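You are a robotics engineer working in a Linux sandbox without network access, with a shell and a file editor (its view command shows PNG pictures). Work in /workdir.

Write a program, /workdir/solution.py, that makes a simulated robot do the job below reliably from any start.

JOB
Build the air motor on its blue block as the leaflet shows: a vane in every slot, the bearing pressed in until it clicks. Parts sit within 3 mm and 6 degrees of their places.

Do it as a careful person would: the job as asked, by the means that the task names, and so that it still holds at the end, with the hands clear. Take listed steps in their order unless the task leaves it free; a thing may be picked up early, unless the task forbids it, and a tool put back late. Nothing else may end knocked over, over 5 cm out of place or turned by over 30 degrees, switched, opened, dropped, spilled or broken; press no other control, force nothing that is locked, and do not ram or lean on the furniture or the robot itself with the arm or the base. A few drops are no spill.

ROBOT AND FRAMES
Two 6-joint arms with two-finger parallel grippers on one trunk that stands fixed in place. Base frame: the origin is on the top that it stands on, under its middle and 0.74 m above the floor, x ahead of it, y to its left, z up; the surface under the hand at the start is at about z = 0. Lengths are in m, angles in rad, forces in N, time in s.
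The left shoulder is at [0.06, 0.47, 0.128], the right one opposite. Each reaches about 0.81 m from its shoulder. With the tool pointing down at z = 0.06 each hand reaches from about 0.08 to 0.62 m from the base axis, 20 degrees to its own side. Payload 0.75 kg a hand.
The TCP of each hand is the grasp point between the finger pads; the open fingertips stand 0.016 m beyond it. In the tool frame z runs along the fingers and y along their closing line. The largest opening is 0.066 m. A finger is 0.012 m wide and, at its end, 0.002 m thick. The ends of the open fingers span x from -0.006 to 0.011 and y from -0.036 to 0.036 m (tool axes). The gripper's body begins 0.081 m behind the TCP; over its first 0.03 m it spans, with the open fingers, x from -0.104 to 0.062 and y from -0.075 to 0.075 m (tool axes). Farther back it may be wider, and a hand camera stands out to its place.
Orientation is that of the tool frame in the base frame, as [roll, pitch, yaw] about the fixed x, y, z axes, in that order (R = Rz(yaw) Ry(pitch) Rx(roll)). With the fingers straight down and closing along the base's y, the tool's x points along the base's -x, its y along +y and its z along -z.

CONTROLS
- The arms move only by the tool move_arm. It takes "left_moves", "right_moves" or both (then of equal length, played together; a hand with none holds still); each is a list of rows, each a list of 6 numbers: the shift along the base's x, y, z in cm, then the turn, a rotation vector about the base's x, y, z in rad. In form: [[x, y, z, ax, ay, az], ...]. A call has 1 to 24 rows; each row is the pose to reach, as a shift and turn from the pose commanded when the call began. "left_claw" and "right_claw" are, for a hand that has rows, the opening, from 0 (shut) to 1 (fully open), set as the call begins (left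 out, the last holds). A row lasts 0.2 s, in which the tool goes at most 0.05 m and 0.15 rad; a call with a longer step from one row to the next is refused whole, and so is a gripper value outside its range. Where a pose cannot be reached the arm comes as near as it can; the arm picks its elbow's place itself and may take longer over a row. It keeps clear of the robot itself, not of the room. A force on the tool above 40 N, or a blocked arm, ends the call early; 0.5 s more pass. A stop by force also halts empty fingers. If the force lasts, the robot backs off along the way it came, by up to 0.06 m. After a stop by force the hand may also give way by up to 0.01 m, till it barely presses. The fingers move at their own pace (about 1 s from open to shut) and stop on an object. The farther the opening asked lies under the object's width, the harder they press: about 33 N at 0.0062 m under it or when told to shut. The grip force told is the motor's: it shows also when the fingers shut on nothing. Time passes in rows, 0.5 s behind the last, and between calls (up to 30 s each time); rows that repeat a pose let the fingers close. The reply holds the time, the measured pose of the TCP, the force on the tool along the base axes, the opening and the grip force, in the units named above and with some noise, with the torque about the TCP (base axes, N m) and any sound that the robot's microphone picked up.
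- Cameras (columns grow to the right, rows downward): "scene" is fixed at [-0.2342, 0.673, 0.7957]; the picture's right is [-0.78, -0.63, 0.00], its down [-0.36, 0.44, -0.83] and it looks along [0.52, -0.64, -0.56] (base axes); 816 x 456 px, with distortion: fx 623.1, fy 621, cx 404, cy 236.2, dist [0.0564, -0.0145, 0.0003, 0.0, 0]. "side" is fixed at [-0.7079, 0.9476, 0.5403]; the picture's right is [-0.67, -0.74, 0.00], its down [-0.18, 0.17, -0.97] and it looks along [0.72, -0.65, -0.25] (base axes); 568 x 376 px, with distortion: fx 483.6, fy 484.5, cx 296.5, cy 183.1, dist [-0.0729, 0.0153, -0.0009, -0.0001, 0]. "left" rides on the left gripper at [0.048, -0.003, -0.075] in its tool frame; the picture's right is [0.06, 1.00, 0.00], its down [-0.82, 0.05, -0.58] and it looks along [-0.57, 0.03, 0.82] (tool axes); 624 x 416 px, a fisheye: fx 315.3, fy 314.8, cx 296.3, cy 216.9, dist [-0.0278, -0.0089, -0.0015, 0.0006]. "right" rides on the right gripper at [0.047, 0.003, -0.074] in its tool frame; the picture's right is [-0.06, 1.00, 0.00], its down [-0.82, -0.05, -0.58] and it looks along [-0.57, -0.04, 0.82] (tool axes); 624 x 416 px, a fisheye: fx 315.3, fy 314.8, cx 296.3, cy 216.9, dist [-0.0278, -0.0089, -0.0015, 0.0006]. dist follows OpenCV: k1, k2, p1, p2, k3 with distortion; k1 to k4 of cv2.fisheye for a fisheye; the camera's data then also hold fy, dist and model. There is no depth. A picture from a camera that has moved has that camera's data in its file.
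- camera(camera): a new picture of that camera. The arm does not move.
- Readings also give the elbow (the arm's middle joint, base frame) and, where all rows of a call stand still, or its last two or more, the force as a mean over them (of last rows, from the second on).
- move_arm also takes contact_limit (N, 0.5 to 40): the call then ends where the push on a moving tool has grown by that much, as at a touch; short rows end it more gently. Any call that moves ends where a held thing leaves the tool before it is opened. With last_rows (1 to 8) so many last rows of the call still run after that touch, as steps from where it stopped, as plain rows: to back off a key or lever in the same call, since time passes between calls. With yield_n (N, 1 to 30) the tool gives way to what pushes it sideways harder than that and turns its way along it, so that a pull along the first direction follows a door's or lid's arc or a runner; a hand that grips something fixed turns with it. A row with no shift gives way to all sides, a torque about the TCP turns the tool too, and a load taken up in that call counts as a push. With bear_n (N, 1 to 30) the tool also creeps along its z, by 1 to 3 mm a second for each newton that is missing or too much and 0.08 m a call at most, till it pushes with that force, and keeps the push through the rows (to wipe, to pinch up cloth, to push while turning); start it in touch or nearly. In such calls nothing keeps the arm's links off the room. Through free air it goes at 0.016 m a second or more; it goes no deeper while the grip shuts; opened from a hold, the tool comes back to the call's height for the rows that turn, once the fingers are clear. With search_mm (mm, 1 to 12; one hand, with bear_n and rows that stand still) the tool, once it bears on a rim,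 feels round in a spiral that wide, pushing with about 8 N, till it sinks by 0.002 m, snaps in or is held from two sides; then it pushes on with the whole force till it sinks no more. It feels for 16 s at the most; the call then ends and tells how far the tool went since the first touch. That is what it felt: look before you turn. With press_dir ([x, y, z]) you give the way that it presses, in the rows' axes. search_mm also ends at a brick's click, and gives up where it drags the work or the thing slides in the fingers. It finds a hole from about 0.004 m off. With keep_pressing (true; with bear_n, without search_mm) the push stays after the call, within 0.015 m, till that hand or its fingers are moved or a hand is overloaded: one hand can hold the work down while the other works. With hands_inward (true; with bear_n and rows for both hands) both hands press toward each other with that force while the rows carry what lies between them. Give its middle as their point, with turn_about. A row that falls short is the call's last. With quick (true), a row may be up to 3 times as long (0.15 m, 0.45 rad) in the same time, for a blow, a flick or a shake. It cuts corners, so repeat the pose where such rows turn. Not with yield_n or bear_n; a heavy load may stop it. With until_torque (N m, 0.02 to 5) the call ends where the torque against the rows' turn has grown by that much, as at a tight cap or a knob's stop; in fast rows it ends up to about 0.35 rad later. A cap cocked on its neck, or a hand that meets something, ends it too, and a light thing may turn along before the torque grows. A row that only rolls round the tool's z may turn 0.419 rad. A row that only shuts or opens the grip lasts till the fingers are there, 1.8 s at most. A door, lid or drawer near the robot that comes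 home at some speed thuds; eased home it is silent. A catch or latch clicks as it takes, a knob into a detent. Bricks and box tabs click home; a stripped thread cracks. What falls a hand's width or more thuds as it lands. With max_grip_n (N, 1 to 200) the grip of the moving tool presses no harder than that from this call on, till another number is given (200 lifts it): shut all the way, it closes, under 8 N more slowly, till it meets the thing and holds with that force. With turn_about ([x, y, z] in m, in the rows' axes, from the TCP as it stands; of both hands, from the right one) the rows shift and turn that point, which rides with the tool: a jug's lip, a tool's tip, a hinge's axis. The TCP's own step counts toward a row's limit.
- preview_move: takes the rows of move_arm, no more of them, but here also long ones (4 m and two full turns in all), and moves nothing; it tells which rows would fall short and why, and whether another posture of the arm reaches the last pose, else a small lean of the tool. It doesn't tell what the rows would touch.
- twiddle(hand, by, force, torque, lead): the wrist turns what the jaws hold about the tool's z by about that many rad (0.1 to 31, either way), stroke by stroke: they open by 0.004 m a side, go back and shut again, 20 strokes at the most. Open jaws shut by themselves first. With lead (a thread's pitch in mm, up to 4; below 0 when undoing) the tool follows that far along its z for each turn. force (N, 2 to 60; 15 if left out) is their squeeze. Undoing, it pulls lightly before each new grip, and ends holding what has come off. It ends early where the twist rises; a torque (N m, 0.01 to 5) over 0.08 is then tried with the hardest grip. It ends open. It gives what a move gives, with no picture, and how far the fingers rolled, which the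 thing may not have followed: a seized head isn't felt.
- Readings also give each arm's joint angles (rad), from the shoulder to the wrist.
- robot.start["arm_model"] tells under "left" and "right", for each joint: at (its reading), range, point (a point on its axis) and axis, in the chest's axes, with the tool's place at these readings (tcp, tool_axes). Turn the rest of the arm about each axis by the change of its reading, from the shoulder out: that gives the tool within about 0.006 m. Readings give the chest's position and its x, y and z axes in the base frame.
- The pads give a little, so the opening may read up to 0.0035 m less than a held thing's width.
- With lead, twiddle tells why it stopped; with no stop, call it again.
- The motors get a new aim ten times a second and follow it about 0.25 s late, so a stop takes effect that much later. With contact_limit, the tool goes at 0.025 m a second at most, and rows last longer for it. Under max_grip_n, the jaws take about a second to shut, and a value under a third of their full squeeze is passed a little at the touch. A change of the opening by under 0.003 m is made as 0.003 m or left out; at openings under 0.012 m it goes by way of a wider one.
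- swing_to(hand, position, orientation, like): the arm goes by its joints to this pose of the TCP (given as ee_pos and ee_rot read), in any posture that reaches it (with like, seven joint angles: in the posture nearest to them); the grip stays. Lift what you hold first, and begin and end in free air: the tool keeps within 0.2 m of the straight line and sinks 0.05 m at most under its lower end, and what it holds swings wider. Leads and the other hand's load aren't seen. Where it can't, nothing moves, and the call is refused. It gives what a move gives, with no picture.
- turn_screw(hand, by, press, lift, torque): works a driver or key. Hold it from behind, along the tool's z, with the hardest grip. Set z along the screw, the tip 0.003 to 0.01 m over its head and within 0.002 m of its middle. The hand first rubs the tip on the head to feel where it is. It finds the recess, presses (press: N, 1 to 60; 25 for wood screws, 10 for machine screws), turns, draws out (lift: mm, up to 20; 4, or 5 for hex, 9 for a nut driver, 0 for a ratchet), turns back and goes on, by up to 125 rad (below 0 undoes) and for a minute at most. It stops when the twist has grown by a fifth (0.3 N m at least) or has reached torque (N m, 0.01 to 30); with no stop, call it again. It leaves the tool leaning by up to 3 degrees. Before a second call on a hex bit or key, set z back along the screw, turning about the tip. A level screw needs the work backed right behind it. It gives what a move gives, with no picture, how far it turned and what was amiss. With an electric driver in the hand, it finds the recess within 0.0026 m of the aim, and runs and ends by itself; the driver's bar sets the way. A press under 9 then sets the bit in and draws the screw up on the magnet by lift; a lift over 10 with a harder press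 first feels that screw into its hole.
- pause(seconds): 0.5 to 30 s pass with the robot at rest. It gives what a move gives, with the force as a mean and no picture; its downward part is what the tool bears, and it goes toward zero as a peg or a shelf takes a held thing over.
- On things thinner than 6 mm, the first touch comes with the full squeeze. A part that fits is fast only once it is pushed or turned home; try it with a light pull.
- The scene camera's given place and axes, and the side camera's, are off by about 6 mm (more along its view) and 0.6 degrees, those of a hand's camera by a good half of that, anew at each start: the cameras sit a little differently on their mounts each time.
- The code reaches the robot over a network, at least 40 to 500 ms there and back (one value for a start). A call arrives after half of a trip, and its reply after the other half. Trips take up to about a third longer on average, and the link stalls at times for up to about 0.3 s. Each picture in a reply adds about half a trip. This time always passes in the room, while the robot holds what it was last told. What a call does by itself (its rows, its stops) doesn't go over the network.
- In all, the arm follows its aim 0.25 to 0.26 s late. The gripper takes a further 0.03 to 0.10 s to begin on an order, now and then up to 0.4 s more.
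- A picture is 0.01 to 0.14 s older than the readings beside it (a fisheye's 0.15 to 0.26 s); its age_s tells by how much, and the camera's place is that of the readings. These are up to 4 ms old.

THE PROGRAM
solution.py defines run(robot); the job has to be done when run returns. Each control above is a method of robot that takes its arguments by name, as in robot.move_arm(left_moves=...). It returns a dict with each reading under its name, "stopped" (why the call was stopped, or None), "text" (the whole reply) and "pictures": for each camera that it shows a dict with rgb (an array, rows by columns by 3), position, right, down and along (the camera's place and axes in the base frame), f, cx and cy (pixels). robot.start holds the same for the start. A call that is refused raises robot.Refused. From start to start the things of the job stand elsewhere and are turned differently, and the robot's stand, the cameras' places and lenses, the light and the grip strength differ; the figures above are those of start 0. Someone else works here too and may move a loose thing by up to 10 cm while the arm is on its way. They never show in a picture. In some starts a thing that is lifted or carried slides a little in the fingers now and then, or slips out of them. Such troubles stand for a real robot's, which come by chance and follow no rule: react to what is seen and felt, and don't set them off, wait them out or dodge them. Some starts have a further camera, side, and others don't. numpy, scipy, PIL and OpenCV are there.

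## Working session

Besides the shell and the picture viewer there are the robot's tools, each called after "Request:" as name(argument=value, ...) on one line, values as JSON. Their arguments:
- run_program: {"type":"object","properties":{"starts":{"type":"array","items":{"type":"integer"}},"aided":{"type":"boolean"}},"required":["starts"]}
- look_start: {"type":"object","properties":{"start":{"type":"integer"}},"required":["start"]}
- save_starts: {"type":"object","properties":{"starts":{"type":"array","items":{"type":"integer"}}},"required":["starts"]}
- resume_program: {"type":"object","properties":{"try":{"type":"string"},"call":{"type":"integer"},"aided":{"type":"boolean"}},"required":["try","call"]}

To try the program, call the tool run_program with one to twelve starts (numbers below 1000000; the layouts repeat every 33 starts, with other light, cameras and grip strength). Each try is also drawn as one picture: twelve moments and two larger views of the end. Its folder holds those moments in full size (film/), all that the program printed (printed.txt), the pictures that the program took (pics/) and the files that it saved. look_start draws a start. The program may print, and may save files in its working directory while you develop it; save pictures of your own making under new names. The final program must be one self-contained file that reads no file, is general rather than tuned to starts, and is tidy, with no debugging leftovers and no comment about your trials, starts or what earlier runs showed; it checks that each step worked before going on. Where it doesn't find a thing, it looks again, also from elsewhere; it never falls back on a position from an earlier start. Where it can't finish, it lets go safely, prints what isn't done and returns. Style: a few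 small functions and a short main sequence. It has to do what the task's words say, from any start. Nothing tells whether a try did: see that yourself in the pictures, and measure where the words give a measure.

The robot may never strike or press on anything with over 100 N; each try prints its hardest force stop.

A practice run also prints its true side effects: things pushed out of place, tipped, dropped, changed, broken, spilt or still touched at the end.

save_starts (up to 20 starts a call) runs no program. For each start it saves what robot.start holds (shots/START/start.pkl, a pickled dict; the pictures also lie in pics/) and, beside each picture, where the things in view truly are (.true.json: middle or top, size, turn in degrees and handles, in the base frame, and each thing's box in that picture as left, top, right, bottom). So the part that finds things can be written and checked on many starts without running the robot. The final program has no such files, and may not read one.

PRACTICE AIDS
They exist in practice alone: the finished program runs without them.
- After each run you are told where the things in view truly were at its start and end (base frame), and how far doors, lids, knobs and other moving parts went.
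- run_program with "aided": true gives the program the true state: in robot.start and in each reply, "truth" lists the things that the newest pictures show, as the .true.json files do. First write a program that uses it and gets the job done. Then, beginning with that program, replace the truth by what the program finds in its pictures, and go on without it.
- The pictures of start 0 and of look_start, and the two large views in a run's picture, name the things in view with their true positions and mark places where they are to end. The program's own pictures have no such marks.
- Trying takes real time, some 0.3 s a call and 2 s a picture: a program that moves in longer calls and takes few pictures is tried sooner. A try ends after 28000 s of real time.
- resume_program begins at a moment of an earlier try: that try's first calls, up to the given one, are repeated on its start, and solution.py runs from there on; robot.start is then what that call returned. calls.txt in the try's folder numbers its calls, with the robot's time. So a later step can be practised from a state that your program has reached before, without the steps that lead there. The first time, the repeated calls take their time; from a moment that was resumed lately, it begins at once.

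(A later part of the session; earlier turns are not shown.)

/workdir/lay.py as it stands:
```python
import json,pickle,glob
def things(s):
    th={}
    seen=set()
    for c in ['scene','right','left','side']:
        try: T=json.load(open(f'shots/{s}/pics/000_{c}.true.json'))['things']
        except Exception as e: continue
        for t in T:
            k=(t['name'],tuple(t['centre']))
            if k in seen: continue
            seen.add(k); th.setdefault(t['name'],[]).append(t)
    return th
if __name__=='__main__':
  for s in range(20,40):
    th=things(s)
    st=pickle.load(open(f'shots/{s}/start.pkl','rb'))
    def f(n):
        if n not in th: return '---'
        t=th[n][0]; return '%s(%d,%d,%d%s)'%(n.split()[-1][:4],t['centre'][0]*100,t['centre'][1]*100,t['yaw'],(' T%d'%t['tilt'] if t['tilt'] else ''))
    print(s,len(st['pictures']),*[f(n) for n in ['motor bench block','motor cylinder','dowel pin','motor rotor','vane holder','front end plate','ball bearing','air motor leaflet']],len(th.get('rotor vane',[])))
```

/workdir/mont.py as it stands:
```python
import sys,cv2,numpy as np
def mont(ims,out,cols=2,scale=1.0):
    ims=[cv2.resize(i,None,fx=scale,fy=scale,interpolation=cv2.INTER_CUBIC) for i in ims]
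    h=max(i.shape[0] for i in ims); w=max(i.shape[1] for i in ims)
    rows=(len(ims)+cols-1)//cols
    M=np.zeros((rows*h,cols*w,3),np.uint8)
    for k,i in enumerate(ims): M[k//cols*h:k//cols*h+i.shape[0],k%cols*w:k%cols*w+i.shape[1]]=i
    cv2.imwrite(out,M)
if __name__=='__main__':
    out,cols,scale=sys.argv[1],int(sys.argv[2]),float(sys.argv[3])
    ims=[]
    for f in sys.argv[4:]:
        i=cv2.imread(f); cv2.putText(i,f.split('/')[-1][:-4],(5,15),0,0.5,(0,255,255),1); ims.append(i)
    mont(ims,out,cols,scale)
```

View /workdir/v/a.png

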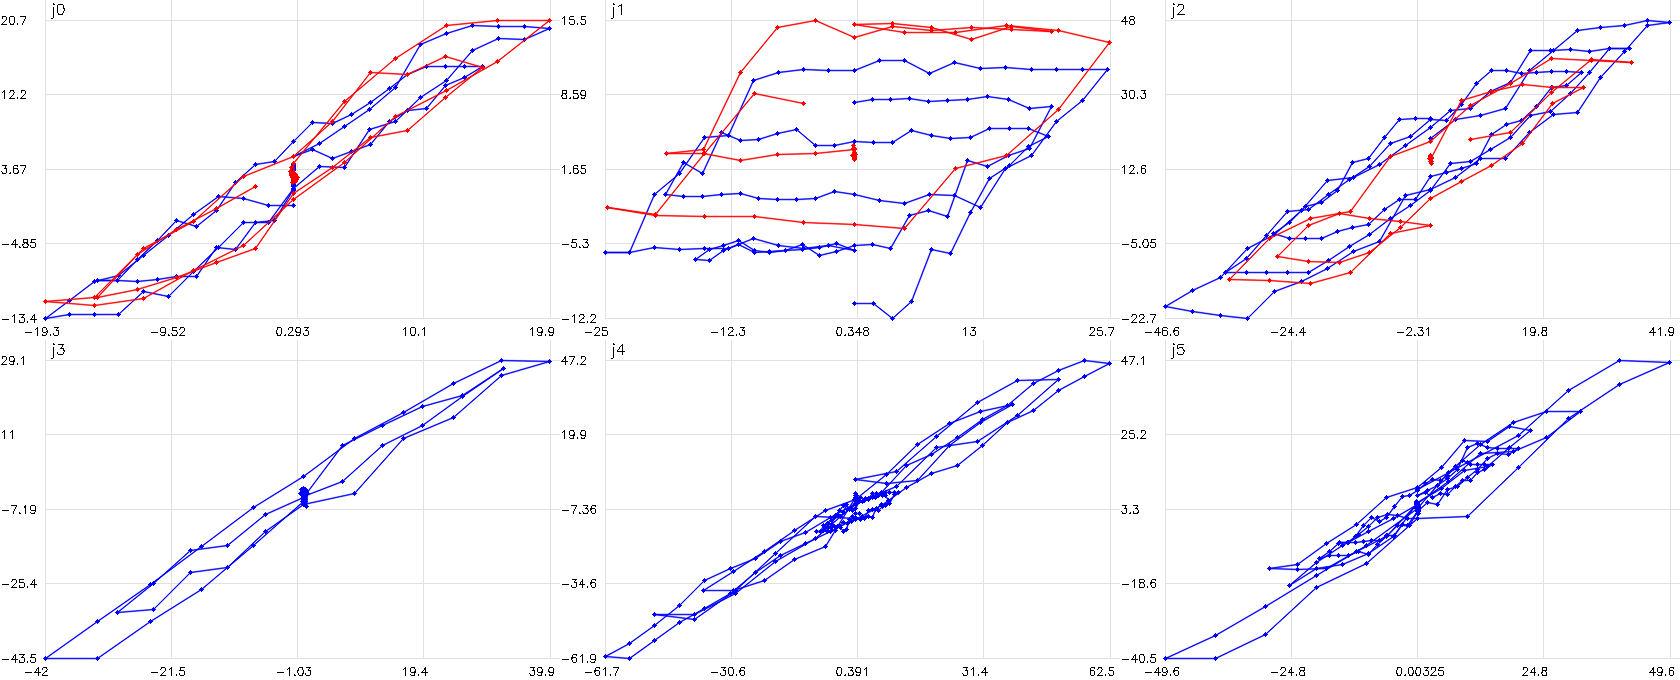

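```bash
cd /workdir; cat > base.py <<'E'
import numpy as np, cv2, pickle, time
from scipy.spatial.transform import Rotation as Rot
def rx(a): c,s=np.cos(a),np.sin(a); return np.array([[1,0,0],[0,c,-s],[0,s,c]])
def ry(a): c,s=np.cos(a),np.sin(a); return np.array([[c,0,s],[0,1,0],[-s,0,c]])
def rz(a): c,s=np.cos(a),np.sin(a); return np.array([[c,-s,0],[s,c,0],[0,0,1]])
def down(yaw, lean=0.0): return rz(yaw)@ry(np.pi-lean)
UP=np.array([0.06,0,0.3]); L1=np.linalg.norm(UP); A1=np.arctan2(0.06,0.3)
def fk(sh,q):
    R0=rz(q[0]); R1=R0@ry(q[1]); e=sh+R1@UP; R2=R1@ry(q[2]); w=e+0.3*R2[:,2]
    R=R2@rz(q[3])@ry(q[4])@rz(q[5]); return w+0.2*R[:,2],R
def ik(sh,p,R):
    w=p-0.2*R[:,2]-sh; q0=np.arctan2(w[1],w[0]); r=np.hypot(w[0],w[1]); d=np.linalg.norm(w)
    if d>L1+0.3-1e-4: return None
    a=np.arctan2(r,w[2]); b=np.arccos((L1**2+d*d-0.09)/(2*L1*d)); c=np.arccos((0.09+d*d-L1**2)/(0.6*d))
    q1=a-b-A1; q2=a+c-q1
    M=(rz(q0)@ry(q1+q2)).T@R
    return np.array([q0,q1,q2,np.arctan2(M[1,2],M[0,2]),np.arccos(M[2,2]),np.arctan2(M[2,1],-M[2,0])])
class Arm:
    def __init__(s,robot,side):
        s.r=robot; s.side=side; s.last=robot.start; s.sh=np.array([0.06,0.47 if side=='left' else -0.47,0.128])
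        s.cmd=s.pose(); s.log=[]
    def pose(s):
        return np.array(s.last[s.side+'_ee_pos']), Rot.from_euler('xyz',s.last[s.side+'_ee_rot']).as_matrix()
    def play(s,poses,claw=None,**kw):
        for i in range(0,len(poses),24):
            P=poses[i:i+24]
            a={s.side+'_moves':[[float(x) for x in np.r_[(p-s.cmd[0])*100,Rot.from_matrix(R@s.cmd[1].T).as_rotvec()]] for p,R in P]}
            if claw is not None: a[s.side+'_claw']=claw
            s.last=s.r.move_arm(**a,**kw); s.cmd=P[-1]
            if s.last['stopped']: print('STOP',s.last['stopped'])
        return s.last
    def goq(s,q,hold=1,**kw):
        q0=ik(s.sh,*s.cmd); n=1
        while True:
            P=[fk(s.sh,q0+(q-q0)*i/n) for i in range(n+1)]
            if all(np.linalg.norm(a[0]-b[0])<0.04 and Rot.from_matrix(a[1]@b[1].T).magnitude()<0.14 for a,b in zip(P,P[1:])): break
            n+=1
        return s.play(P[1:]+[P[-1]]*hold,**kw)
    def goto(s,p,R,**kw): return s.goq(ik(s.sh,np.array(p,float),R),**kw)
    def look(s,tag=''):
        pic=s.r.camera(camera=s.side)['pictures'][s.side]
        s.log.append(dict(tag=tag,side=s.side,pic=pic,pose=s.pose(),cmd=s.cmd,F=s.last[s.side+'_ft_force'],width=s.last[s.side+'_gripper_width'])); return pic
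E
cat base.py > solution.py; cat >> solution.py <<'E'
def run(robot):
    T={}
    for t in robot.start['truth']: T.setdefault(t['name'],t)
    rng=np.random.default_rng(1)
    c=np.array(T['motor bench block']['centre'])
    logs=[]
    for side in ('right','left'):
        A=Arm(robot,side); home=ik(A.sh,*A.cmd)
        if np.linalg.norm((c-A.sh)[:2])>0.6: continue
        n=0
        for it in range(3000):
            if n>=30: break
            p=np.array([c[0]+rng.uniform(-.15,.06),c[1]+rng.uniform(-.15,.15)+(-0.08 if side=='right' else 0.08),rng.uniform(0.125,0.2)])
            if np.hypot(p[0],p[1])<0.2 or p[0]>0.38: continue
            R=down(rng.uniform(-np.pi,np.pi),rng.uniform(-0.3,0.3))@rx(rng.uniform(-.3,.3))
            cam=p+R@[0.047,0,-0.074]; v=R.T@(c+[0,0,0.017]-cam); v/=np.linalg.norm(v)
            if v@[-0.25,0,0.97]<0.96: continue
            q=ik(A.sh,p,R)
            if q is None or q[2]<0.45 or abs(q[5])>2.9 or q[4]>2.1: continue
            A.goq(q,hold=2); A.look('block'); n+=1
        if side=='right':
            A.goto([c[0],c[1],0.14],down(np.arctan2(c[1]-A.sh[1],c[0]-A.sh[0])),hold=2)
            q=ik(A.sh,*A.cmd)
            for k in range(24):
                A.goq(q+rng.normal(size=6)*[.004,.012,.01,.004,.006,.006],hold=2); A.look('small')
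        A.goq(home); logs+=A.log
        A.goto([0.3,A.sh[1],0.25],down(0))
    pickle.dump(logs,open('log.pkl','wb'))
E
```

```text
(no output)
```

Request:
run_program(starts=[0,5,26], aided=true)

```text
start 0: the program ran to its end; ended at 181 s after 119 calls; force stops 0; side effects: none; picture: runs/006_start0/film.png
truly, at the start (base frame, m): motor bench block middle [0.304, -0.149, 0.017], turned 176.0 degrees; motor cylinder middle [0.36, -0.007, 0.023], turned 37.0 degrees; dowel pin middle [0.164, 0.082, 0.039], turned -120.0 degrees; motor rotor middle [0.117, -0.018, 0.042], turned -88.0 degrees; rotor vane middle [0.266, -0.291, 0.028], turned 23.0 degrees; rotor vane middle [0.279, -0.324, 0.028], turned 23.0 degrees; rotor vane middle [0.293, -0.357, 0.028], turned 23.0 degrees; rotor vane middle [0.307, -0.391, 0.028], turned 23.0 degrees; rotor vane middle [0.321, -0.424, 0.028], turned 23.0 degrees; rotor vane middle [0.335, -0.457, 0.028], turned 23.0 degrees; front end plate middle [0.127, -0.32, 0.006], turned 47.0 degrees; ball bearing middle [0.512, -0.399, 0.004], turned 157.0 degrees; vane holder middle [0.3, -0.374, 0.009], turned -67.0 degrees; fuse stand middle [0.275, 0.74, 0.007], turned 0.0 degrees; air motor leaflet middle [0.565, -0.068, 0.133], turned -88.0 degrees
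truly, at the end (base frame, m): motor bench block middle [0.304, -0.149, 0.017], turned 176.0 degrees; motor cylinder middle [0.36, -0.007, 0.023], turned 37.0 degrees; dowel pin middle [0.164, 0.082, 0.039], turned -120.0 degrees; motor rotor middle [0.117, -0.018, 0.042], turned -88.0 degrees; rotor vane middle [0.266, -0.291, 0.028], turned 23.0 degrees; rotor vane middle [0.279, -0.324, 0.028], turned 23.0 degrees; rotor vane middle [0.293, -0.357, 0.028], turned 23.0 degrees; rotor vane middle [0.307, -0.391, 0.028], turned 23.0 degrees; rotor vane middle [0.321, -0.424, 0.028], turned 23.0 degrees; rotor vane middle [0.335, -0.457, 0.028], turned 23.0 degrees; front end plate middle [0.127, -0.32, 0.006], turned 47.0 degrees; ball bearing middle [0.512, -0.399, 0.004], turned 157.0 degrees; vane holder middle [0.3, -0.374, 0.009], turned -67.0 degrees; fuse stand middle [0.275, 0.74, 0.007], turned 0.0 degrees

start 5: the program ran to its end; ended at 319 s after 184 calls; force stops 0; side effects: none; picture: runs/006_start5/film.png
truly, at the start (base frame, m): motor bench block middle [0.303, 0.003, 0.017], turned 131.0 degrees; motor cylinder middle [0.11, -0.109, 0.023], turned 115.0 degrees; dowel pin middle [0.262, 0.154, 0.039], turned -120.0 degrees; motor rotor middle [0.156, -0.025, 0.042], turned -142.0 degrees; rotor vane middle [0.205, -0.273, 0.028], turned 28.0 degrees; rotor vane middle [0.222, -0.305, 0.028], turned 28.0 degrees; rotor vane middle [0.239, -0.337, 0.028], turned 28.0 degrees; rotor vane middle [0.255, -0.369, 0.028], turned 28.0 degrees; rotor vane middle [0.272, -0.401, 0.028], turned 28.0 degrees; rotor vane middle [0.289, -0.433, 0.028], turned 28.0 degrees; front end plate middle [0.205, -0.139, 0.006], turned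 -142.0 degrees; ball bearing middle [0.302, -0.19, 0.004], turned 67.0 degrees; vane holder middle [0.247, -0.353, 0.009], turned -62.0 degrees; rotor holder middle [0.281, 0.187, 0.01], turned -120.0 degrees; air motor leaflet middle [0.521, -0.124, 0.133], turned -92.0 degrees; fuse stand middle [0.225, 0.79, 0.007], turned 0.0 degrees
truly, at the end (base frame, m): motor bench block middle [0.303, 0.003, 0.017], turned 131.0 degrees; motor cylinder middle [0.11, -0.109, 0.023], turned 115.0 degrees; dowel pin middle [0.262, 0.154, 0.039], turned -120.0 degrees; motor rotor middle [0.156, -0.025, 0.042], turned -142.0 degrees; rotor vane middle [0.205, -0.273, 0.028], turned 28.0 degrees; rotor vane middle [0.222, -0.305, 0.028], turned 28.0 degrees; rotor vane middle [0.239, -0.337, 0.028], turned 28.0 degrees; rotor vane middle [0.255, -0.369, 0.028], turned 28.0 degrees; rotor vane middle [0.272, -0.401, 0.028], turned 28.0 degrees; rotor vane middle [0.289, -0.433, 0.028], turned 28.0 degrees; front end plate middle [0.205, -0.139, 0.006], turned -142.0 degrees; ball bearing middle [0.302, -0.19, 0.004], turned 67.0 degrees; vane holder middle [0.247, -0.353, 0.009], turned -62.0 degrees; rotor holder middle [0.281, 0.187, 0.01], turned -120.0 degrees; fuse stand middle [0.225, 0.79, 0.007], turned 0.0 degrees; air motor leaflet middle [0.521, -0.124, 0.133], turned -92.0 degrees

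start 26: the program ran to its end; ended at 180 s after 109 calls; force stops 0; side effects: none; picture: runs/006_start26/film.png
truly, at the start (base frame, m): motor bench block middle [0.14, 0.022, 0.017], turned 8.0 degrees; motor cylinder middle [0.307, -0.025, 0.023], turned 65.0 degrees; dowel pin middle [0.371, 0.173, 0.039], turned -112.0 degrees; motor rotor middle [0.15, 0.152, 0.042], turned -112.0 degrees; rotor vane middle [0.146, -0.217, 0.028], turned 11.0 degrees; rotor vane middle [0.153, -0.253, 0.028], turned 11.0 degrees; rotor vane middle [0.16, -0.288, 0.028], turned 11.0 degrees; rotor vane middle [0.167, -0.323, 0.028], turned 11.0 degrees; rotor vane middle [0.174, -0.358, 0.028], turned 11.0 degrees; rotor vane middle [0.181, -0.394, 0.028], turned 11.0 degrees; front end plate middle [0.411, 0.089, 0.006], turned 90.0 degrees; ball bearing middle [0.341, -0.233, 0.004], turned -100.0 degrees; rotor holder middle [0.385, 0.208, 0.01], turned -112.0 degrees; vane holder middle [0.164, -0.305, 0.009], turned -79.0 degrees; fuse stand middle [0.275, 0.79, 0.007], turned 0.0 degrees
truly, at the end (base frame, m): motor bench block middle [0.14, 0.022, 0.017], turned 8.0 degrees; motor cylinder middle [0.307, -0.025, 0.023], turned 65.0 degrees; dowel pin middle [0.371, 0.173, 0.039], turned -112.0 degrees; motor rotor middle [0.15, 0.152, 0.042], turned -112.0 degrees; rotor vane middle [0.146, -0.217, 0.028], turned 11.0 degrees; rotor vane middle [0.153, -0.253, 0.028], turned 11.0 degrees; rotor vane middle [0.16, -0.288, 0.028], turned 11.0 degrees; rotor vane middle [0.167, -0.323, 0.028], turned 11.0 degrees; rotor vane middle [0.174, -0.358, 0.028], turned 11.0 degrees; rotor vane middle [0.181, -0.394, 0.028], turned 11.0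 degrees; front end plate middle [0.411, 0.089, 0.006], turned 90.0 degrees; ball bearing middle [0.341, -0.233, 0.004], turned -100.0 degrees; vane holder middle [0.164, -0.305, 0.009], turned -79.0 degrees; rotor holder middle [0.385, 0.208, 0.01], turned -112.0 degrees; fuse stand middle [0.275, 0.79, 0.007], turned 0.0 degrees
```

```bash
cd /workdir; cat > vis.py <<'E'
from base import *
def rv(w): return cv2.Rodrigues(np.asarray(w,float))[0]
def unrv(R): return Rot.from_matrix(R).as_rotvec()
class View:
    def __init__(s,pic):
        s.pic=pic; s.rgb=np.asarray(pic['rgb']).astype(np.float32); s.h,s.w=s.rgb.shape[:2]
        s.p=np.array(pic['position'],float); u,_,v=np.linalg.svd(np.array([pic['right'],pic['down'],pic['along']],float).T); s.R=u@v
        s.f=np.array([pic['f'],pic.get('fy',pic['f'])]); s.c=np.array([pic['cx'],pic['cy']]); s.k=np.array(pic['dist'],float); s.fish=pic.get('model')=='fisheye'
    def pix(s,X):
        k=s.k
        if s.fish:
            r=np.hypot(X[...,0],X[...,1])+1e-12; t=np.arctan2(r,X[...,2]); t2=t*t
            d=t*(1+t2*(k[0]+t2*(k[1]+t2*(k[2]+t2*k[3]))))/r
            return X[...,:2]*d[...,None]*s.f+s.c
        x=X[...,0]/X[...,2];y=X[...,1]/X[...,2];r2=x*x+y*y;d=1+r2*(k[0]+r2*(k[1]+r2*k[4]))
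        return np.stack([x*d+2*k[2]*x*y+k[3]*(r2+2*x*x),y*d+k[2]*(r2+2*y*y)+2*k[3]*x*y],-1)*s.f+s.c
    def proj(s,P,pose=None):
        p,R=pose or (s.p,s.R); return s.pix((P-p)@R)
    def sample(s,uv,img=None):
        img=s.rgb if img is None else img
        return cv2.remap(img,uv[...,0].astype(np.float32),uv[...,1].astype(np.float32),cv2.INTER_LINEAR,borderMode=cv2.BORDER_REPLICATE)
def circle(c,r,n=48,a0=0,a1=2*np.pi):
    a=a0+(a1-a0)*(np.arange(n)+.5)/n; e=np.stack([np.cos(a),np.sin(a),0*a],1)
    return np.array(c)+r*e,np.stack([-e[:,1],e[:,0],0*a],1)
def line(a,b,n=20):
    a,b=np.array(a,float),np.array(b,float); t=(np.arange(n)[:,None]+.5)/n
    return a+(b-a)*t,np.tile((b-a)/np.linalg.norm(b-a),(n,1))
def rect(hx,hy,z,n=24):
    C=[(hx,-hy,z),(hx,hy,z),(-hx,hy,z),(-hx,-hy,z)]
    L=[line(C[i],C[(i+1)%4],n) for i in range(4)]
    return np.vstack([l[0] for l in L]),np.vstack([l[1] for l in L])
def draw(V,uvs,scale=3,crop=None,col=(0,255,0)):
    im=cv2.resize(V.pic['rgb'][...,::-1].copy(),None,fx=scale,fy=scale,interpolation=cv2.INTER_CUBIC)
    for k,uv in enumerate(uvs):
        for u in uv:
            if np.all(np.abs(u)<5000): cv2.circle(im,tuple(int(x) for x in np.round((u+.5)*scale-.5)),1,[(0,255,0),(0,0,255),(0,255,255),(255,0,255)][k%4],-1)
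    if crop is not None: im=im[crop[1]*scale:crop[3]*scale,crop[0]*scale:crop[2]*scale]
    return im
E
python3 - <<'E'
from vis import *
from mont import mont
L=pickle.load(open('runs/006_start0/log.pkl','rb'))
ims=[]
for l in L[:6]+L[30:33]:
    V=View(l['pic']); Rb=rz(np.radians(176)); c=np.array([0.304,-0.149,0])
    P=np.vstack([rect(.06,.055,.034)[0],circle([0,0,.034],.03)[0],circle([0,.025,.03],.0025,8)[0]])
    ims.append(draw(V,[V.proj(P@Rb.T+c)],1))
    p,R=l['pose']; print(np.round(R.T@(V.p-p),4),np.round(unrv(R.T@V.R),4))
mont(ims,'v/a.png',3,0.9)
E
```

```text
[ 0.0481  0.0022 -0.0743] [-0.4699 -0.4969  1.5731]
[ 0.048   0.0022 -0.0745] [-0.4695 -0.4965  1.574 ]
[ 0.048   0.0023 -0.0746] [-0.4705 -0.4962  1.5733]
[ 0.0479  0.0024 -0.0743] [-0.4706 -0.4967  1.5728]
[ 0.048   0.0025 -0.0745] [-0.4695 -0.4966  1.5736]
[ 0.0477  0.0026 -0.0748] [-0.4696 -0.4982  1.5731]
[ 0.0479  0.0027 -0.0745] [-0.4682 -0.4984  1.5726]
[ 0.0479  0.0023 -0.0742] [-0.4692 -0.4987  1.5733]
[ 0.0478  0.0023 -0.0747] [-0.4685 -0.4979  1.5739]
```

View /workdir/v/a.png

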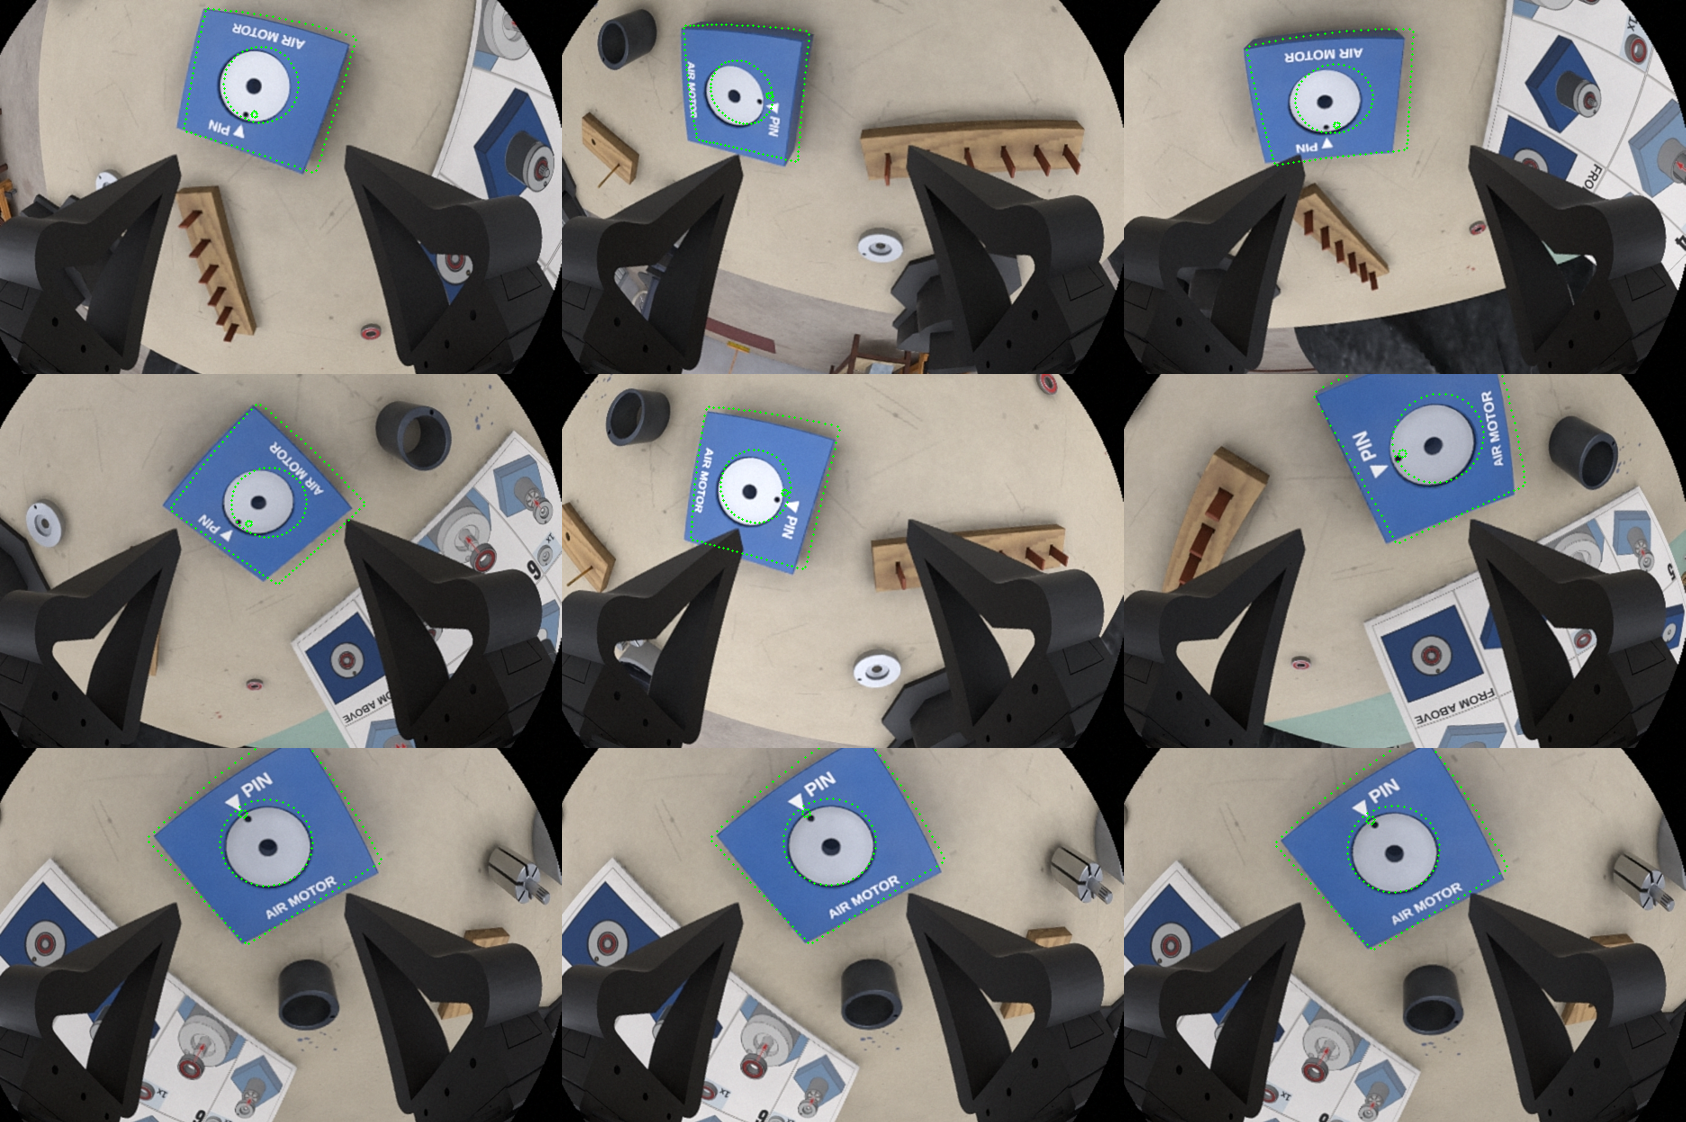

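```bash
cd /workdir; python3 - <<'E'
from vis import *
from mont import mont
ims=[]
for s in (0,5,26):
    L=pickle.load(open(f'runs/006_start{s}/log.pkl','rb'))
    l=[x for x in L if x['tag']=='small'][0]
    a=l['pic']['rgb'][10:170,200:400,::-1]
    ims.append(cv2.resize(a,None,fx=3,fy=3,interpolation=cv2.INTER_NEAREST))
    print(l['pic']['f'],l['pic']['cx'],l['pic']['cy'],l['pic']['dist'])
    print(l['pic']['rgb'][100,240:258].T)
mont(ims,'v/a.png',3,1)
E
```

```text
315.3 296.3 216.9 [-0.0278 -0.0089 -0.0015  0.0006]
[[ 61  62  66  65  63  63  64  62  61  55  46  44 100 145 158 157 158 159]
 [ 98  97 101 100  97  97  98  96  95  86  68  57 107 149 162 159 161 162]
 [158 160 163 162 158 158 159 155 153 140 113  87 126 163 174 173 175 174]]
315.3 296.3 216.9 [-0.0278 -0.0089 -0.0015  0.0006]
[[ 56  56  58  58  57  56  55  55  53  54  58  58  57  58  57  53  44  43]
 [ 83  83  85  85  85  84  84  83  81  82  86  84  84  85  84  78  65  56]
 [128 129 130 130 129 128 127 128 127 127 130 130 131 131 128 119 101  83]]
315.3 296.3 216.9 [-0.0278 -0.0089 -0.0015  0.0006]
[[171 170 171 169 177 178 179 180 178 179 177 180 182 179 179 177 176 180]
 [171 170 172 171 176 179 181 184 184 184 182 183 185 180 180 180 177 180]
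 [167 167 168 164 171 173 175 177 177 176 175 175 175 173 174 172 171 175]]
```

View /workdir/v/a.png

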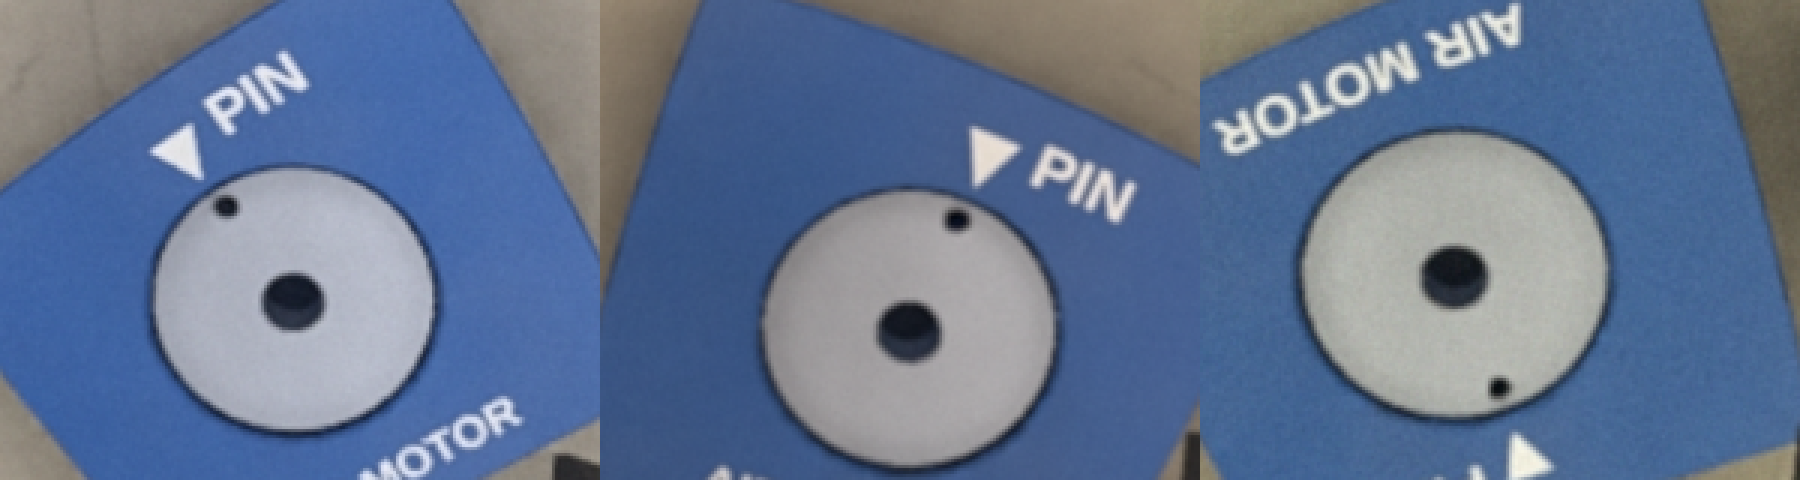

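```bash
cd /workdir; cat >> vis.py <<'E'
GREY=np.array([1,1,1])/3; BLUE=np.array([-1,0,1.]); RED=np.array([1,-.5,-.5])
def find_edges(V,P,T,W,reach,minc=4.0):
    """P,T in camera frame; colour W falls from left of the tangent to the right (seen from above)."""
    uv=V.pix(P); t=V.pix(P+1e-4*T)-uv; t/=np.linalg.norm(t,axis=1)[:,None]+1e-12
    n=np.stack([-t[:,1],t[:,0]],1)
    s=np.arange(-reach-2,reach+2.01,0.5)
    G=uv[:,None]+s[None,:,None]*n[:,None]
    prof=sum(V.sample(G+o*t[:,None]) for o in (-1,0,1))/3
    f=np.einsum('nsc,nc->ns',prof,W)
    k=np.arange(-4,5)*.5; k=-k*np.exp(-k*k/(2*.7**2)); k/=np.abs(k).sum()/2
    g=np.stack([f[:,i:f.shape[1]-8+i] for i in range(9)],-1)@k; s=s[4:-4]
    peak=np.zeros_like(g); peak[:,1:-1]=g[:,1:-1]*((g[:,1:-1]>=g[:,:-2])&(g[:,1:-1]>g[:,2:]))
    i=np.clip(np.argmax(peak*np.exp(-.5*(s/reach)**2),1),1,len(s)-2); r=np.arange(len(i))
    a,b,c=g[r,i-1],g[r,i],g[r,i+1]
    d=s[i]+.25*np.clip((a-c)/np.minimum(a-2*b+c,-1e-6),-1,1)
    ok=(peak[r,i]>minc)&(uv[:,0]>3)&(uv[:,0]<V.w-4)&(uv[:,1]>3)&(uv[:,1]<V.h-4)
    return uv+d[:,None]*n,n,ok,peak[r,i]
def fit(V,model,x,sig,reaches=(12,8,4,2.5,2.5)):
    x=np.array(x,float); x0=x.copy(); sig=np.array(sig,float)
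    for reach in reaches:
        P,T,W=model(x); e,n,ok,st=find_edges(V,P,T,W,reach)
        res=lambda y:np.sum((V.pix(model(y)[0])-e)*n,1)
        J=np.stack([(res(x+d)-res(x))/1e-3 for d in np.diag(sig)*1e-3],1); r0=res(x); dx=np.zeros(len(x))
        for sc in (reach/2,reach/3,reach/5,reach/8,reach/8):
            r=r0+J@dx; w=ok/(1+(r/sc)**2)**2/sc**2
            H=(J.T*w)@J+np.eye(len(x)); dx=np.linalg.solve(H,-(J.T*w)@r0-(x-x0)/sig)
        x=x+dx*sig
    r=res(x)
    return x,dict(e=e,n=n,ok=ok,r=r,good=ok&(np.abs(r)<0.7),cov=np.linalg.inv(H)*np.outer(sig,sig),st=st)
def join(*parts):
    return np.vstack([p[0][0] for p in parts]),np.vstack([p[0][1] for p in parts]),np.vstack([np.tile(p[1],(len(p[0][0]),1)) for p in parts])
E
cat > t1.py <<'E'
from vis import *
from mont import mont
from lay import things
from scipy.optimize import least_squares
def geom(g): return join((rect(g[0],g[1],.034),BLUE),(circle([0,0,g[2]],g[3],60),np.array([1,0,0.])),(circle([0,0,g[2]],g[4],20),-GREY),(circle([g[7],g[5],g[2]],g[6],10),-GREY))
g0=np.array([.06,.055,.032,.029,.0065,.025,.0025,0])
def camof(V,x): return V.p+x[:3],rv(x[3:])@V.R
out={}
for s in (0,5,26):
    L=pickle.load(open(f'runs/006_start{s}/log.pkl','rb')); b=things(s)['motor bench block'][0]
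    Rb=rz(np.radians(b['yaw'])); c=np.array(b['centre'])*[1,1,0]
    P,T,W=geom(g0); P=P@Rb.T+c; T=T@Rb.T; F=[]
    for l in L:
        V=View(l['pic'])
        def model(x):
            p,R=camof(V,x); return (P-p)@R,T@R,W
        best=None
        x,i=fit(V,model,np.zeros(6),[.005]*3+[.04]*3,(30,20,12,8,4,2.5,2.5))
        l['x']=x;l['i']=i;l['cam']=camof(V,x); F.append((V,x,i))
    print(s,[int(f[2]['good'].sum()) for f in F])
    G=[f for f in F if f[2]['good'].sum()>125][:40]
    def res(z):
        P=geom(np.r_[.06,z[:7]])[0]@Rb.T+c; o=[]
        for k,(V,x,i) in enumerate(G):
            o.append((np.sum((V.proj(P,camof(V,z[7+6*k:13+6*k]))-i['e'])*i['n'],1))[i['ok']&(np.abs(i['r'])<1.5)])
        return np.concatenate(o)
    r=least_squares(res,np.r_[g0[1:],np.concatenate([f[1] for f in G])],loss='cauchy',f_scale=.3,x_scale=1e-3,max_nfev=12)
    print(np.round(r.x[:7]*1e3,2),np.median(np.abs(r.fun)))
    out[s]=L
E
python3 t1.py
```

```text
0 [180, 155, 169, 165, 156, 118, 162, 171, 132, 133, 147, 163, 128, 173, 144, 147, 156, 124, 126, 170, 142, 154, 157, 140, 151, 112, 134, 137, 146, 181, 154, 151, 164, 156, 157, 156, 149, 156, 150, 148, 154, 154, 157, 148, 148, 155, 150, 146, 148, 150, 156, 158, 154, 156]
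[54.99 31.55 28.65  6.32 24.59  2.17  0.07] 0.08788660711697939
5 [171, 143, 158, 124, 147, 164, 112, 124, 173, 163, 174, 147, 166, 126, 161, 141, 160, 128, 108, 123, 119, 148, 123, 161, 150, 157, 148, 147, 105, 143, 154, 163, 150, 149, 139, 140, 149, 161, 162, 157, 158, 151, 156, 139, 144, 144, 157, 152, 154, 151, 148, 134, 143, 137, 125, 147, 167, 163, 130, 152, 139, 151, 160, 121, 171, 121, 105, 152, 140, 158, 136, 113, 122, 148, 158, 149, 149, 150, 139, 148, 117, 114, 173, 163]
[55.04 31.59 28.69  6.31 24.61  2.15 -0.06] 0.08292013179776639
26 [137, 131, 133, 155, 118, 152, 122, 129, 138, 131, 127, 132, 132, 127, 124, 122, 118, 126, 121, 127, 121, 123, 128, 121, 126, 126, 124, 120, 125, 129, 126, 162, 116, 130, 135, 136, 130, 125, 168, 144, 146, 106, 136, 142, 115, 151, 149, 43, 130]
[54.97 31.42 28.64  6.29 24.5   2.19  0.08] 0.09662017775051134
```

```bash
cd /workdir; cat > t2.py <<'E'
from vis import *
from lay import things
from scipy.optimize import least_squares
np.set_printoptions(precision=2,suppress=True,linewidth=170)
def geom(g): return join((rect(g[0],g[1],.034),BLUE),(circle([0,0,g[2]],g[3],60),np.array([1,0,0.])),(circle([0,0,g[2]],g[4],20),-GREY),(circle([g[7],g[5],g[2]],g[6],10),-GREY))
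g0=np.array([.06,.055,.03155,.02866,.0063,.0246,.00217,0])
def camof(V,x): return V.p+x[:3],rv(x[3:])@V.R
out={}
for s in (0,5,26):
    L=pickle.load(open(f'runs/006_start{s}/log.pkl','rb')); b=things(s)['motor bench block'][0]
    Rb=rz(np.radians(b['yaw'])); c=np.array(b['centre'])*[1,1,0]
    P,T,W=geom(g0); P=P@Rb.T+c; T=T@Rb.T; F=[]
    for l in L:
        V=View(l['pic'])
        def model(x):
            p,R=camof(V,x); return (P-p)@R,T@R,W
        x,i=fit(V,model,np.zeros(6),[.005]*3+[.04]*3,(30,20,12,8,4,2.5,2.5))
        F.append(dict(tag=l['tag'],side=l['side'],pose=l['pose'],cmd=l['cmd'],told=(V.p,V.R),cam=camof(V,x),good=i['good'].sum(),x=x,cov=i['cov'],F=l['F']))
    out[s]=F
    if s==0:
        for f in F[:8]+F[30:42]: print(f['good'],f['x']*1e3,np.sqrt(np.diag(f['cov']))*1e3)
pickle.dump(out,open('fits.pkl','wb'))
E
python3 t2.py
```

```text
186 [ -1.95   6.54   5.37  -0.99 -32.51  54.5 ] [0.5  0.63 0.3  2.73 2.38 0.97]
169 [  5.54   0.83   5.84 -16.16 -32.59  59.36] [0.36 0.38 0.53 2.03 1.76 1.08]
181 [ -2.03   9.84   5.31 -20.54 -18.96  61.79] [0.63 0.36 0.27 1.79 2.59 1.03]
186 [ -5.15   6.93   4.35 -16.16 -28.15  60.8 ] [0.5  0.58 0.4  2.66 2.22 0.92]
176 [  3.57   3.51   8.88 -28.12 -33.88  62.2 ] [0.65 0.58 0.4  2.63 2.76 1.12]
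155 [ -8.59   3.19   4.05 -24.24 -30.95  66.85] [0.3  0.35 0.27 1.87 1.87 0.83]
165 [ -3.78  -5.48   4.96 -12.58 -36.89  56.69] [0.76 0.75 0.29 3.19 3.06 1.06]
178 [ -0.35   7.56   6.8  -15.1  -27.12  61.45] [0.9  0.75 0.52 3.04 3.63 1.13]
179 [ -4.24  -3.56   6.11 -17.33 -23.9   64.2 ] [0.44 0.44 0.21 2.2  2.25 0.88]
179 [ -4.63  -3.61   6.05 -16.54 -25.49  63.68] [0.42 0.42 0.2  2.12 2.15 0.86]
181 [ -4.34  -3.74   5.93 -14.24 -24.24  63.3 ] [0.43 0.42 0.21 2.14 2.17 0.8 ]
180 [ -4.52  -3.39   6.25 -15.65 -23.39  64.18] [0.41 0.37 0.2  1.95 2.15 0.75]
180 [ -4.26  -3.74   6.12 -17.54 -22.36  64.68] [0.41 0.38 0.19 1.98 2.12 0.77]
180 [ -4.47  -3.65   5.76 -15.63 -24.14  64.54] [0.41 0.39 0.2  2.03 2.13 0.83]
181 [ -4.32  -3.85   5.87 -14.96 -24.06  64.07] [0.4  0.39 0.19 2.04 2.09 0.82]
180 [ -4.48  -3.34   6.36 -15.49 -25.2   63.96] [0.41 0.39 0.2  2.05 2.15 0.83]
180 [ -3.89  -3.23   5.94 -17.93 -22.91  64.38] [0.41 0.4  0.2  2.05 2.13 0.85]
180 [ -4.36  -3.44   5.95 -16.39 -23.39  63.87] [0.41 0.4  0.2  2.07 2.12 0.83]
180 [ -4.3   -3.65   6.02 -16.8  -23.99  63.93] [0.42 0.41 0.2  2.11 2.17 0.82]
181 [ -4.39  -3.46   5.97 -16.66 -23.7   64.24] [0.42 0.39 0.2  2.02 2.19 0.8 ]
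```

```bash
cd /workdir; cat > t3.py <<'E'
from vis import *
from lay import things
from scipy.optimize import least_squares
np.set_printoptions(precision=1,suppress=True,linewidth=190)
D=pickle.load(open('fits.pkl','rb'))
def grav(sh,q):
    R0=rz(q[0]); R1=R0@ry(q[1]); e=sh+R1@UP; R2=R1@ry(q[2]); w=e+0.3*R2[:,2]; R3=R2@rz(q[3]); R=R3@ry(q[4])@rz(q[5])
    M=[(0.8,(sh+e)/2,1),(0.75,(e+w)/2,2),(0.85,w+R@[-.01,0,.09],5)]
    ax=[R0[:,2],R0[:,1],R0[:,1],R2[:,2],R3[:,1],R[:,2]]; pt=[sh,sh,e,w,w,w]
    return np.array([sum(np.cross(c-pt[j],[0,0,-9.81*m])@ax[j] for m,c,k in M if k>=j) for j in range(6)])
for s,side in ((0,'right'),(5,'right'),(5,'left'),(26,'right'),(26,'left')):
    F=[f for f in D[s] if f['side']==side and f['good']>125]
    if not F: continue
    sh=np.array([.06,.47 if side=='left' else -.47,.128])
    Mp=np.mean([f['pose'][1].T@(f['told'][0]-f['pose'][0]) for f in F],0); MR=Rot.from_matrix([f['pose'][1].T@f['told'][1] for f in F]).mean().as_matrix()
    b=np.array(things(s)['motor bench block'][0]['centre'])*[1,1,0]
    for f in F:
        R=f['told'][1]@MR.T; f['q']=ik(sh,f['told'][0]-R@Mp,R); f['qr']=ik(sh,*f['pose']); f['g']=grav(sh,f['q']); f['d']=ik(sh,*f['cmd'])-f['q']
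        f['W']=np.linalg.inv(np.linalg.cholesky(f['cov']*.3+np.diag([1e-4]*3+[3e-4]*3)**2))
    dm=np.mean([f['d'] for f in F],0)
    for name,use,src in (('off',[0],'q'),('off+grav',[0,1],'q'),('off+sign',[0,4],'q'),('off+grav+dir',[0,1,2],'q'),('off+grav+scale',[0,1,3],'q'),('off+grav+sign',[0,1,4],'q'),('all',[0,1,2,3,4],'q'),('all',[0,1,2,3,4],'qr')):
        sig=np.r_[.001,.001,.01,[.003]*3,[.006]*3,np.concatenate([[.05]*6 if k==0 else [.02]*6 for k in use])]
        def res(z,raw=False):
            o=[]; Q=rz(z[2]); A=z[9:].reshape(-1,6)
            for f in F:
                B=[np.ones(6),f['g'],np.tanh((f['d']-dm)/[.002,.01,.006,.002,.003,.003]),f['q'],np.tanh(f['g']/.03)]
                p,R=fk(sh,f[src]+sum(A[i]*B[k] for i,k in enumerate(use)))
                cp=p+R@(Mp+z[3:6]); cR=R@rv(z[6:9])@MR
                e=np.r_[Q@(f['cam'][0]-b)+b+[z[0],z[1],0]-cp,unrv(Q@f['cam'][1]@cR.T)]
                o.append(e if raw else f['W']@e)
            return np.array(o) if raw else np.r_[np.concatenate(o),z/sig]
        r=least_squares(res,np.zeros(len(sig)),x_scale=sig,loss='soft_l1',max_nfev=8)
        e=res(r.x,True)
        print(s,side,len(F),name,src,'cost %.0f'%r.cost,1.48*np.median(np.abs(e),0)*1e3)
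        if name in('off+grav+dir','all') and src=='q': print('    blk',r.x[:3]*1e3,'mount',r.x[3:9]*1e3,*(r.x[9:].reshape(-1,6)*1e3))
E
python3 t3.py
```

```text
0 right 54 off q cost 2930 [ 1.5  1.4  0.9 10.1  2.6  0.8]
0 right 54 off+grav q cost 8657 [ 2.   1.2  1.  27.3 13.2 57. ]
0 right 54 off+sign q cost 4183 [1.6 3.2 1.3 8.4 3.7 6.5]
0 right 54 off+grav+dir q cost 5041 [ 2.3  2.8  2.9  5.   3.5 14.2]
    blk [-0.   0.  -1.1] mount [ 0.6  0.2 -0.1  0.   0.3 -0.4] [ 16.7  -4.3   2.  -26.8   2.4 -28.7] [-0.  -2.1  1.4  0.3  0.5 -0. ] [-0.4  0.3 -2.9  2.2  4.6 -0.9]
0 right 54 off+grav+scale q cost 9069 [ 3.2  2.1  0.9 31.2 12.6 64. ]
0 right 54 off+grav+sign q cost 9740 [ 3.5  1.9  1.7 35.1 14.9 72.7]
0 right 54 all q cost 9636 [ 3.7  1.6  2.1 33.4 14.9 74.1]
    blk [ 0.   0.  -0.3] mount [ 0.2  0.  -0.   0.   0.1 -0.1] [ 3.2 -3.9  0.9 -7.7  2.8 -7.5] [-0.  -3.2  0.5  0.   0.1 -0. ] [-0.4  0.1 -1.   0.6  1.2 -0.2] [ 0.6 -0.   0.3 -0.   0.5 -0.3] [-0.  -0.6  0.1  0.2  1.2 -0.1]
0 right 54 all qr cost 10322 [ 3.5  2.5  1.5 37.3 20.3 79.1]
5 right 53 off q cost 1408 [ 1.4  1.5  0.7  6.4  5.4 10.4]
5 right 53 off+grav q cost 5123 [ 3.   4.3  1.4 11.9 13.  46.1]
5 right 53 off+sign q cost 726 [0.5 0.7 0.5 3.7 3.1 1.2]
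5 right 53 off+grav+dir q cost 3262 [ 3.3  2.7  2.3  8.1 13.2 19.8]
    blk [-0. -0. -1.] mount [-0.   0.1 -0.  -0.1  0.2 -0.4] [ -1.9   2.6   2.5 -11.6  10.8 -26.7] [ 0.  -0.2  1.5 -0.3  0.1  0. ] [ 1.4 -0.7  0.1 -0.8  1.6 -0.4]
5 right 53 off+grav+scale q cost 1845 [ 2.6  1.8  1.  12.9 11.9  3.3]
5 right 53 off+grav+sign q cost 2664 [ 4.   1.3  0.9  7.3 17.4 11.7]
5 right 53 all q cost 2393 [ 3.8  1.   0.4 12.1 16.4  8.9]
    blk [-0.  -0.  -1.2] mount [-0.1  0.1 -0.1 -0.2  0.1 -0.5] [  0.5   2.5  -0.3 -12.    9.4 -31.6] [-0.   0.  -0.1 -0.3  0.1  0. ] [ 2.1  0.3  0.9 -0.8  0.5 -0.4] [-0.4 -0.5  0.3  0.4  2.4 -0.4] [ 0.   0.4 -0.  -1.   1.4  0.3]
5 right 53 all qr cost 2622 [ 3.2  2.1  1.1 11.1 13.6 16.2]
5 left 30 off q cost 514 [0.8 0.7 0.6 3.6 6.  3.3]
5 left 30 off+grav q cost 1880 [ 2.   1.1  0.7  3.8 16.6 29.6]
5 left 30 off+sign q cost 1356 [ 2.3  1.4  3.5  5.1 13.4  3.7]
5 left 30 off+grav+dir q cost 2341 [ 6.9  2.   1.9 10.8 22.9 20.4]
    blk [ 0.   0.  -1.7] mount [ 0.3  0.   0.1  0.   0.1 -0.6] [ -6.6  -0.   -5.    4.6 -16.6 -43.1] [-0.   0.2 -2.8  0.1  0.3 -0. ] [-1.5 -0.5  0.3  1.2  0.4 -0.5]
5 left 30 off+grav+scale q cost 2107 [ 5.7  1.7  1.5  9.1 26.  19.4]
5 left 30 off+grav+sign q cost 1927 [ 3.2  0.8  0.5  4.8 12.6 29.4]
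5 left 30 all q cost 4303 [ 7.8  2.4  2.  15.9 27.2 67.9]
    blk [ 0.   0.  -0.4] mount [ 0.   0.   0.  -0.   0.  -0.1] [ -3.7   0.1  -3.9   0.9  -7.4 -10. ] [-0.   0.1 -2.3 -0.   0.  -0. ] [-1.2 -0.6  0.4  0.4  0.  -0.1] [ 0.5  0.  -0.6  0.  -1.9  0.2] [-0.   0.  -0.6 -0.   0.  -0.1]
5 left 30 all qr cost 2499 [ 7.1  1.5  2.3 10.8 23.  27.1]
26 right 31 off q cost 1555 [ 4.2  2.3  0.6 22.1 10.7  3.9]
26 right 31 off+grav q cost 1786 [ 3.   2.5  2.4 26.1 11.5  7. ]
26 right 31 off+sign q cost 1447 [ 4.2  3.1  0.5 17.4  8.7  4.6]
26 right 31 off+grav+dir q cost 2092 [ 3.2  1.   1.2 38.4 15.5  2.6]
    blk [ 0. -0.  0.] mount [-0.1  0.1  0.  -0.1 -0.1 -0. ] [ 7.6  1.9 -2.3  6.3 -4.3  0.5] [ 0.   2.2 -1.3 -0.1 -0.1  0. ] [ 0.1  0.   0.1  0.1 -0.5 -0. ]
26 right 31 off+grav+scale q cost 2135 [ 3.5  1.5  0.8 39.8 15.3  2.7]
26 right 31 off+grav+sign q cost 1644 [ 3.2  4.9  1.3 17.4 12.4  0.6]
26 right 31 all q cost 1984 [ 3.5  1.6  0.5 37.8 15.4  2.7]
    blk [ 0.  -0.   0.1] mount [-0.1  0.1  0.  -0.1 -0.1  0. ] [ 6.3  2.1 -2.   6.4 -4.4  1. ] [-0.   2.4 -1.2 -0.1 -0.1  0. ] [ 0.3 -0.1  0.3  0.  -0.6 -0. ] [ 1.3  0.1 -0.3  0.1 -1.1  0.1] [ 0.   0.3 -0.3 -0.3 -0.7  0. ]
26 right 31 all qr cost 1909 [ 3.7  1.4  0.4 36.5 15.2  2.8]
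26 left 17 off q cost 1085 [ 2.7  7.6  3.2 33.3  9.8  5.3]
26 left 17 off+grav q cost 1417 [ 3.6  8.5  4.7 32.8  8.2  3.5]
26 left 17 off+sign q cost 927 [ 2.7  6.7  2.6 30.6  7.6  2.3]
26 left 17 off+grav+dir q cost 1456 [ 4.  10.8  4.9 42.7 15.4  8.2]
    blk [0. 0. 1.] mount [-0.3 -0.5  0.2  0.2 -0.3  0.5] [-27.7   2.9  -5.9  -5.8 -19.4  30.5] [-0.   1.8 -3.2 -0.3 -0.2  0.1] [ 4.3 -0.9  2.1 -1.5 -4.1 -2.3]
26 left 17 off+grav+scale q cost 1718 [ 4.4  8.8  5.2 51.1 13.1  5.5]
26 left 17 off+grav+sign q cost 1714 [ 3.1  8.6  4.7 53.3  8.   5.2]
26 left 17 all q cost 1065 [ 2.5  7.8  2.8 35.1  8.5  5.3]
    blk [0.  0.  0.7] mount [-0.3 -1.2  0.2  0.7 -0.3  0.7] [-21.8   1.2  -1.2 -11.  -22.3  30.4] [-0.   0.9 -0.6 -0.5 -0.2  0.1] [ 3.5 -0.3  0.5 -3.2 -1.8 -1.7] [ 4.1 -0.   0.7  0.4 -4.9 -0.4] [-0.   0.2 -0.2 -1.8  0.2  2.5]
26 left 17 all qr cost 1779 [ 3.2 11.9  6.2 47.2 10.5  9.3]
```

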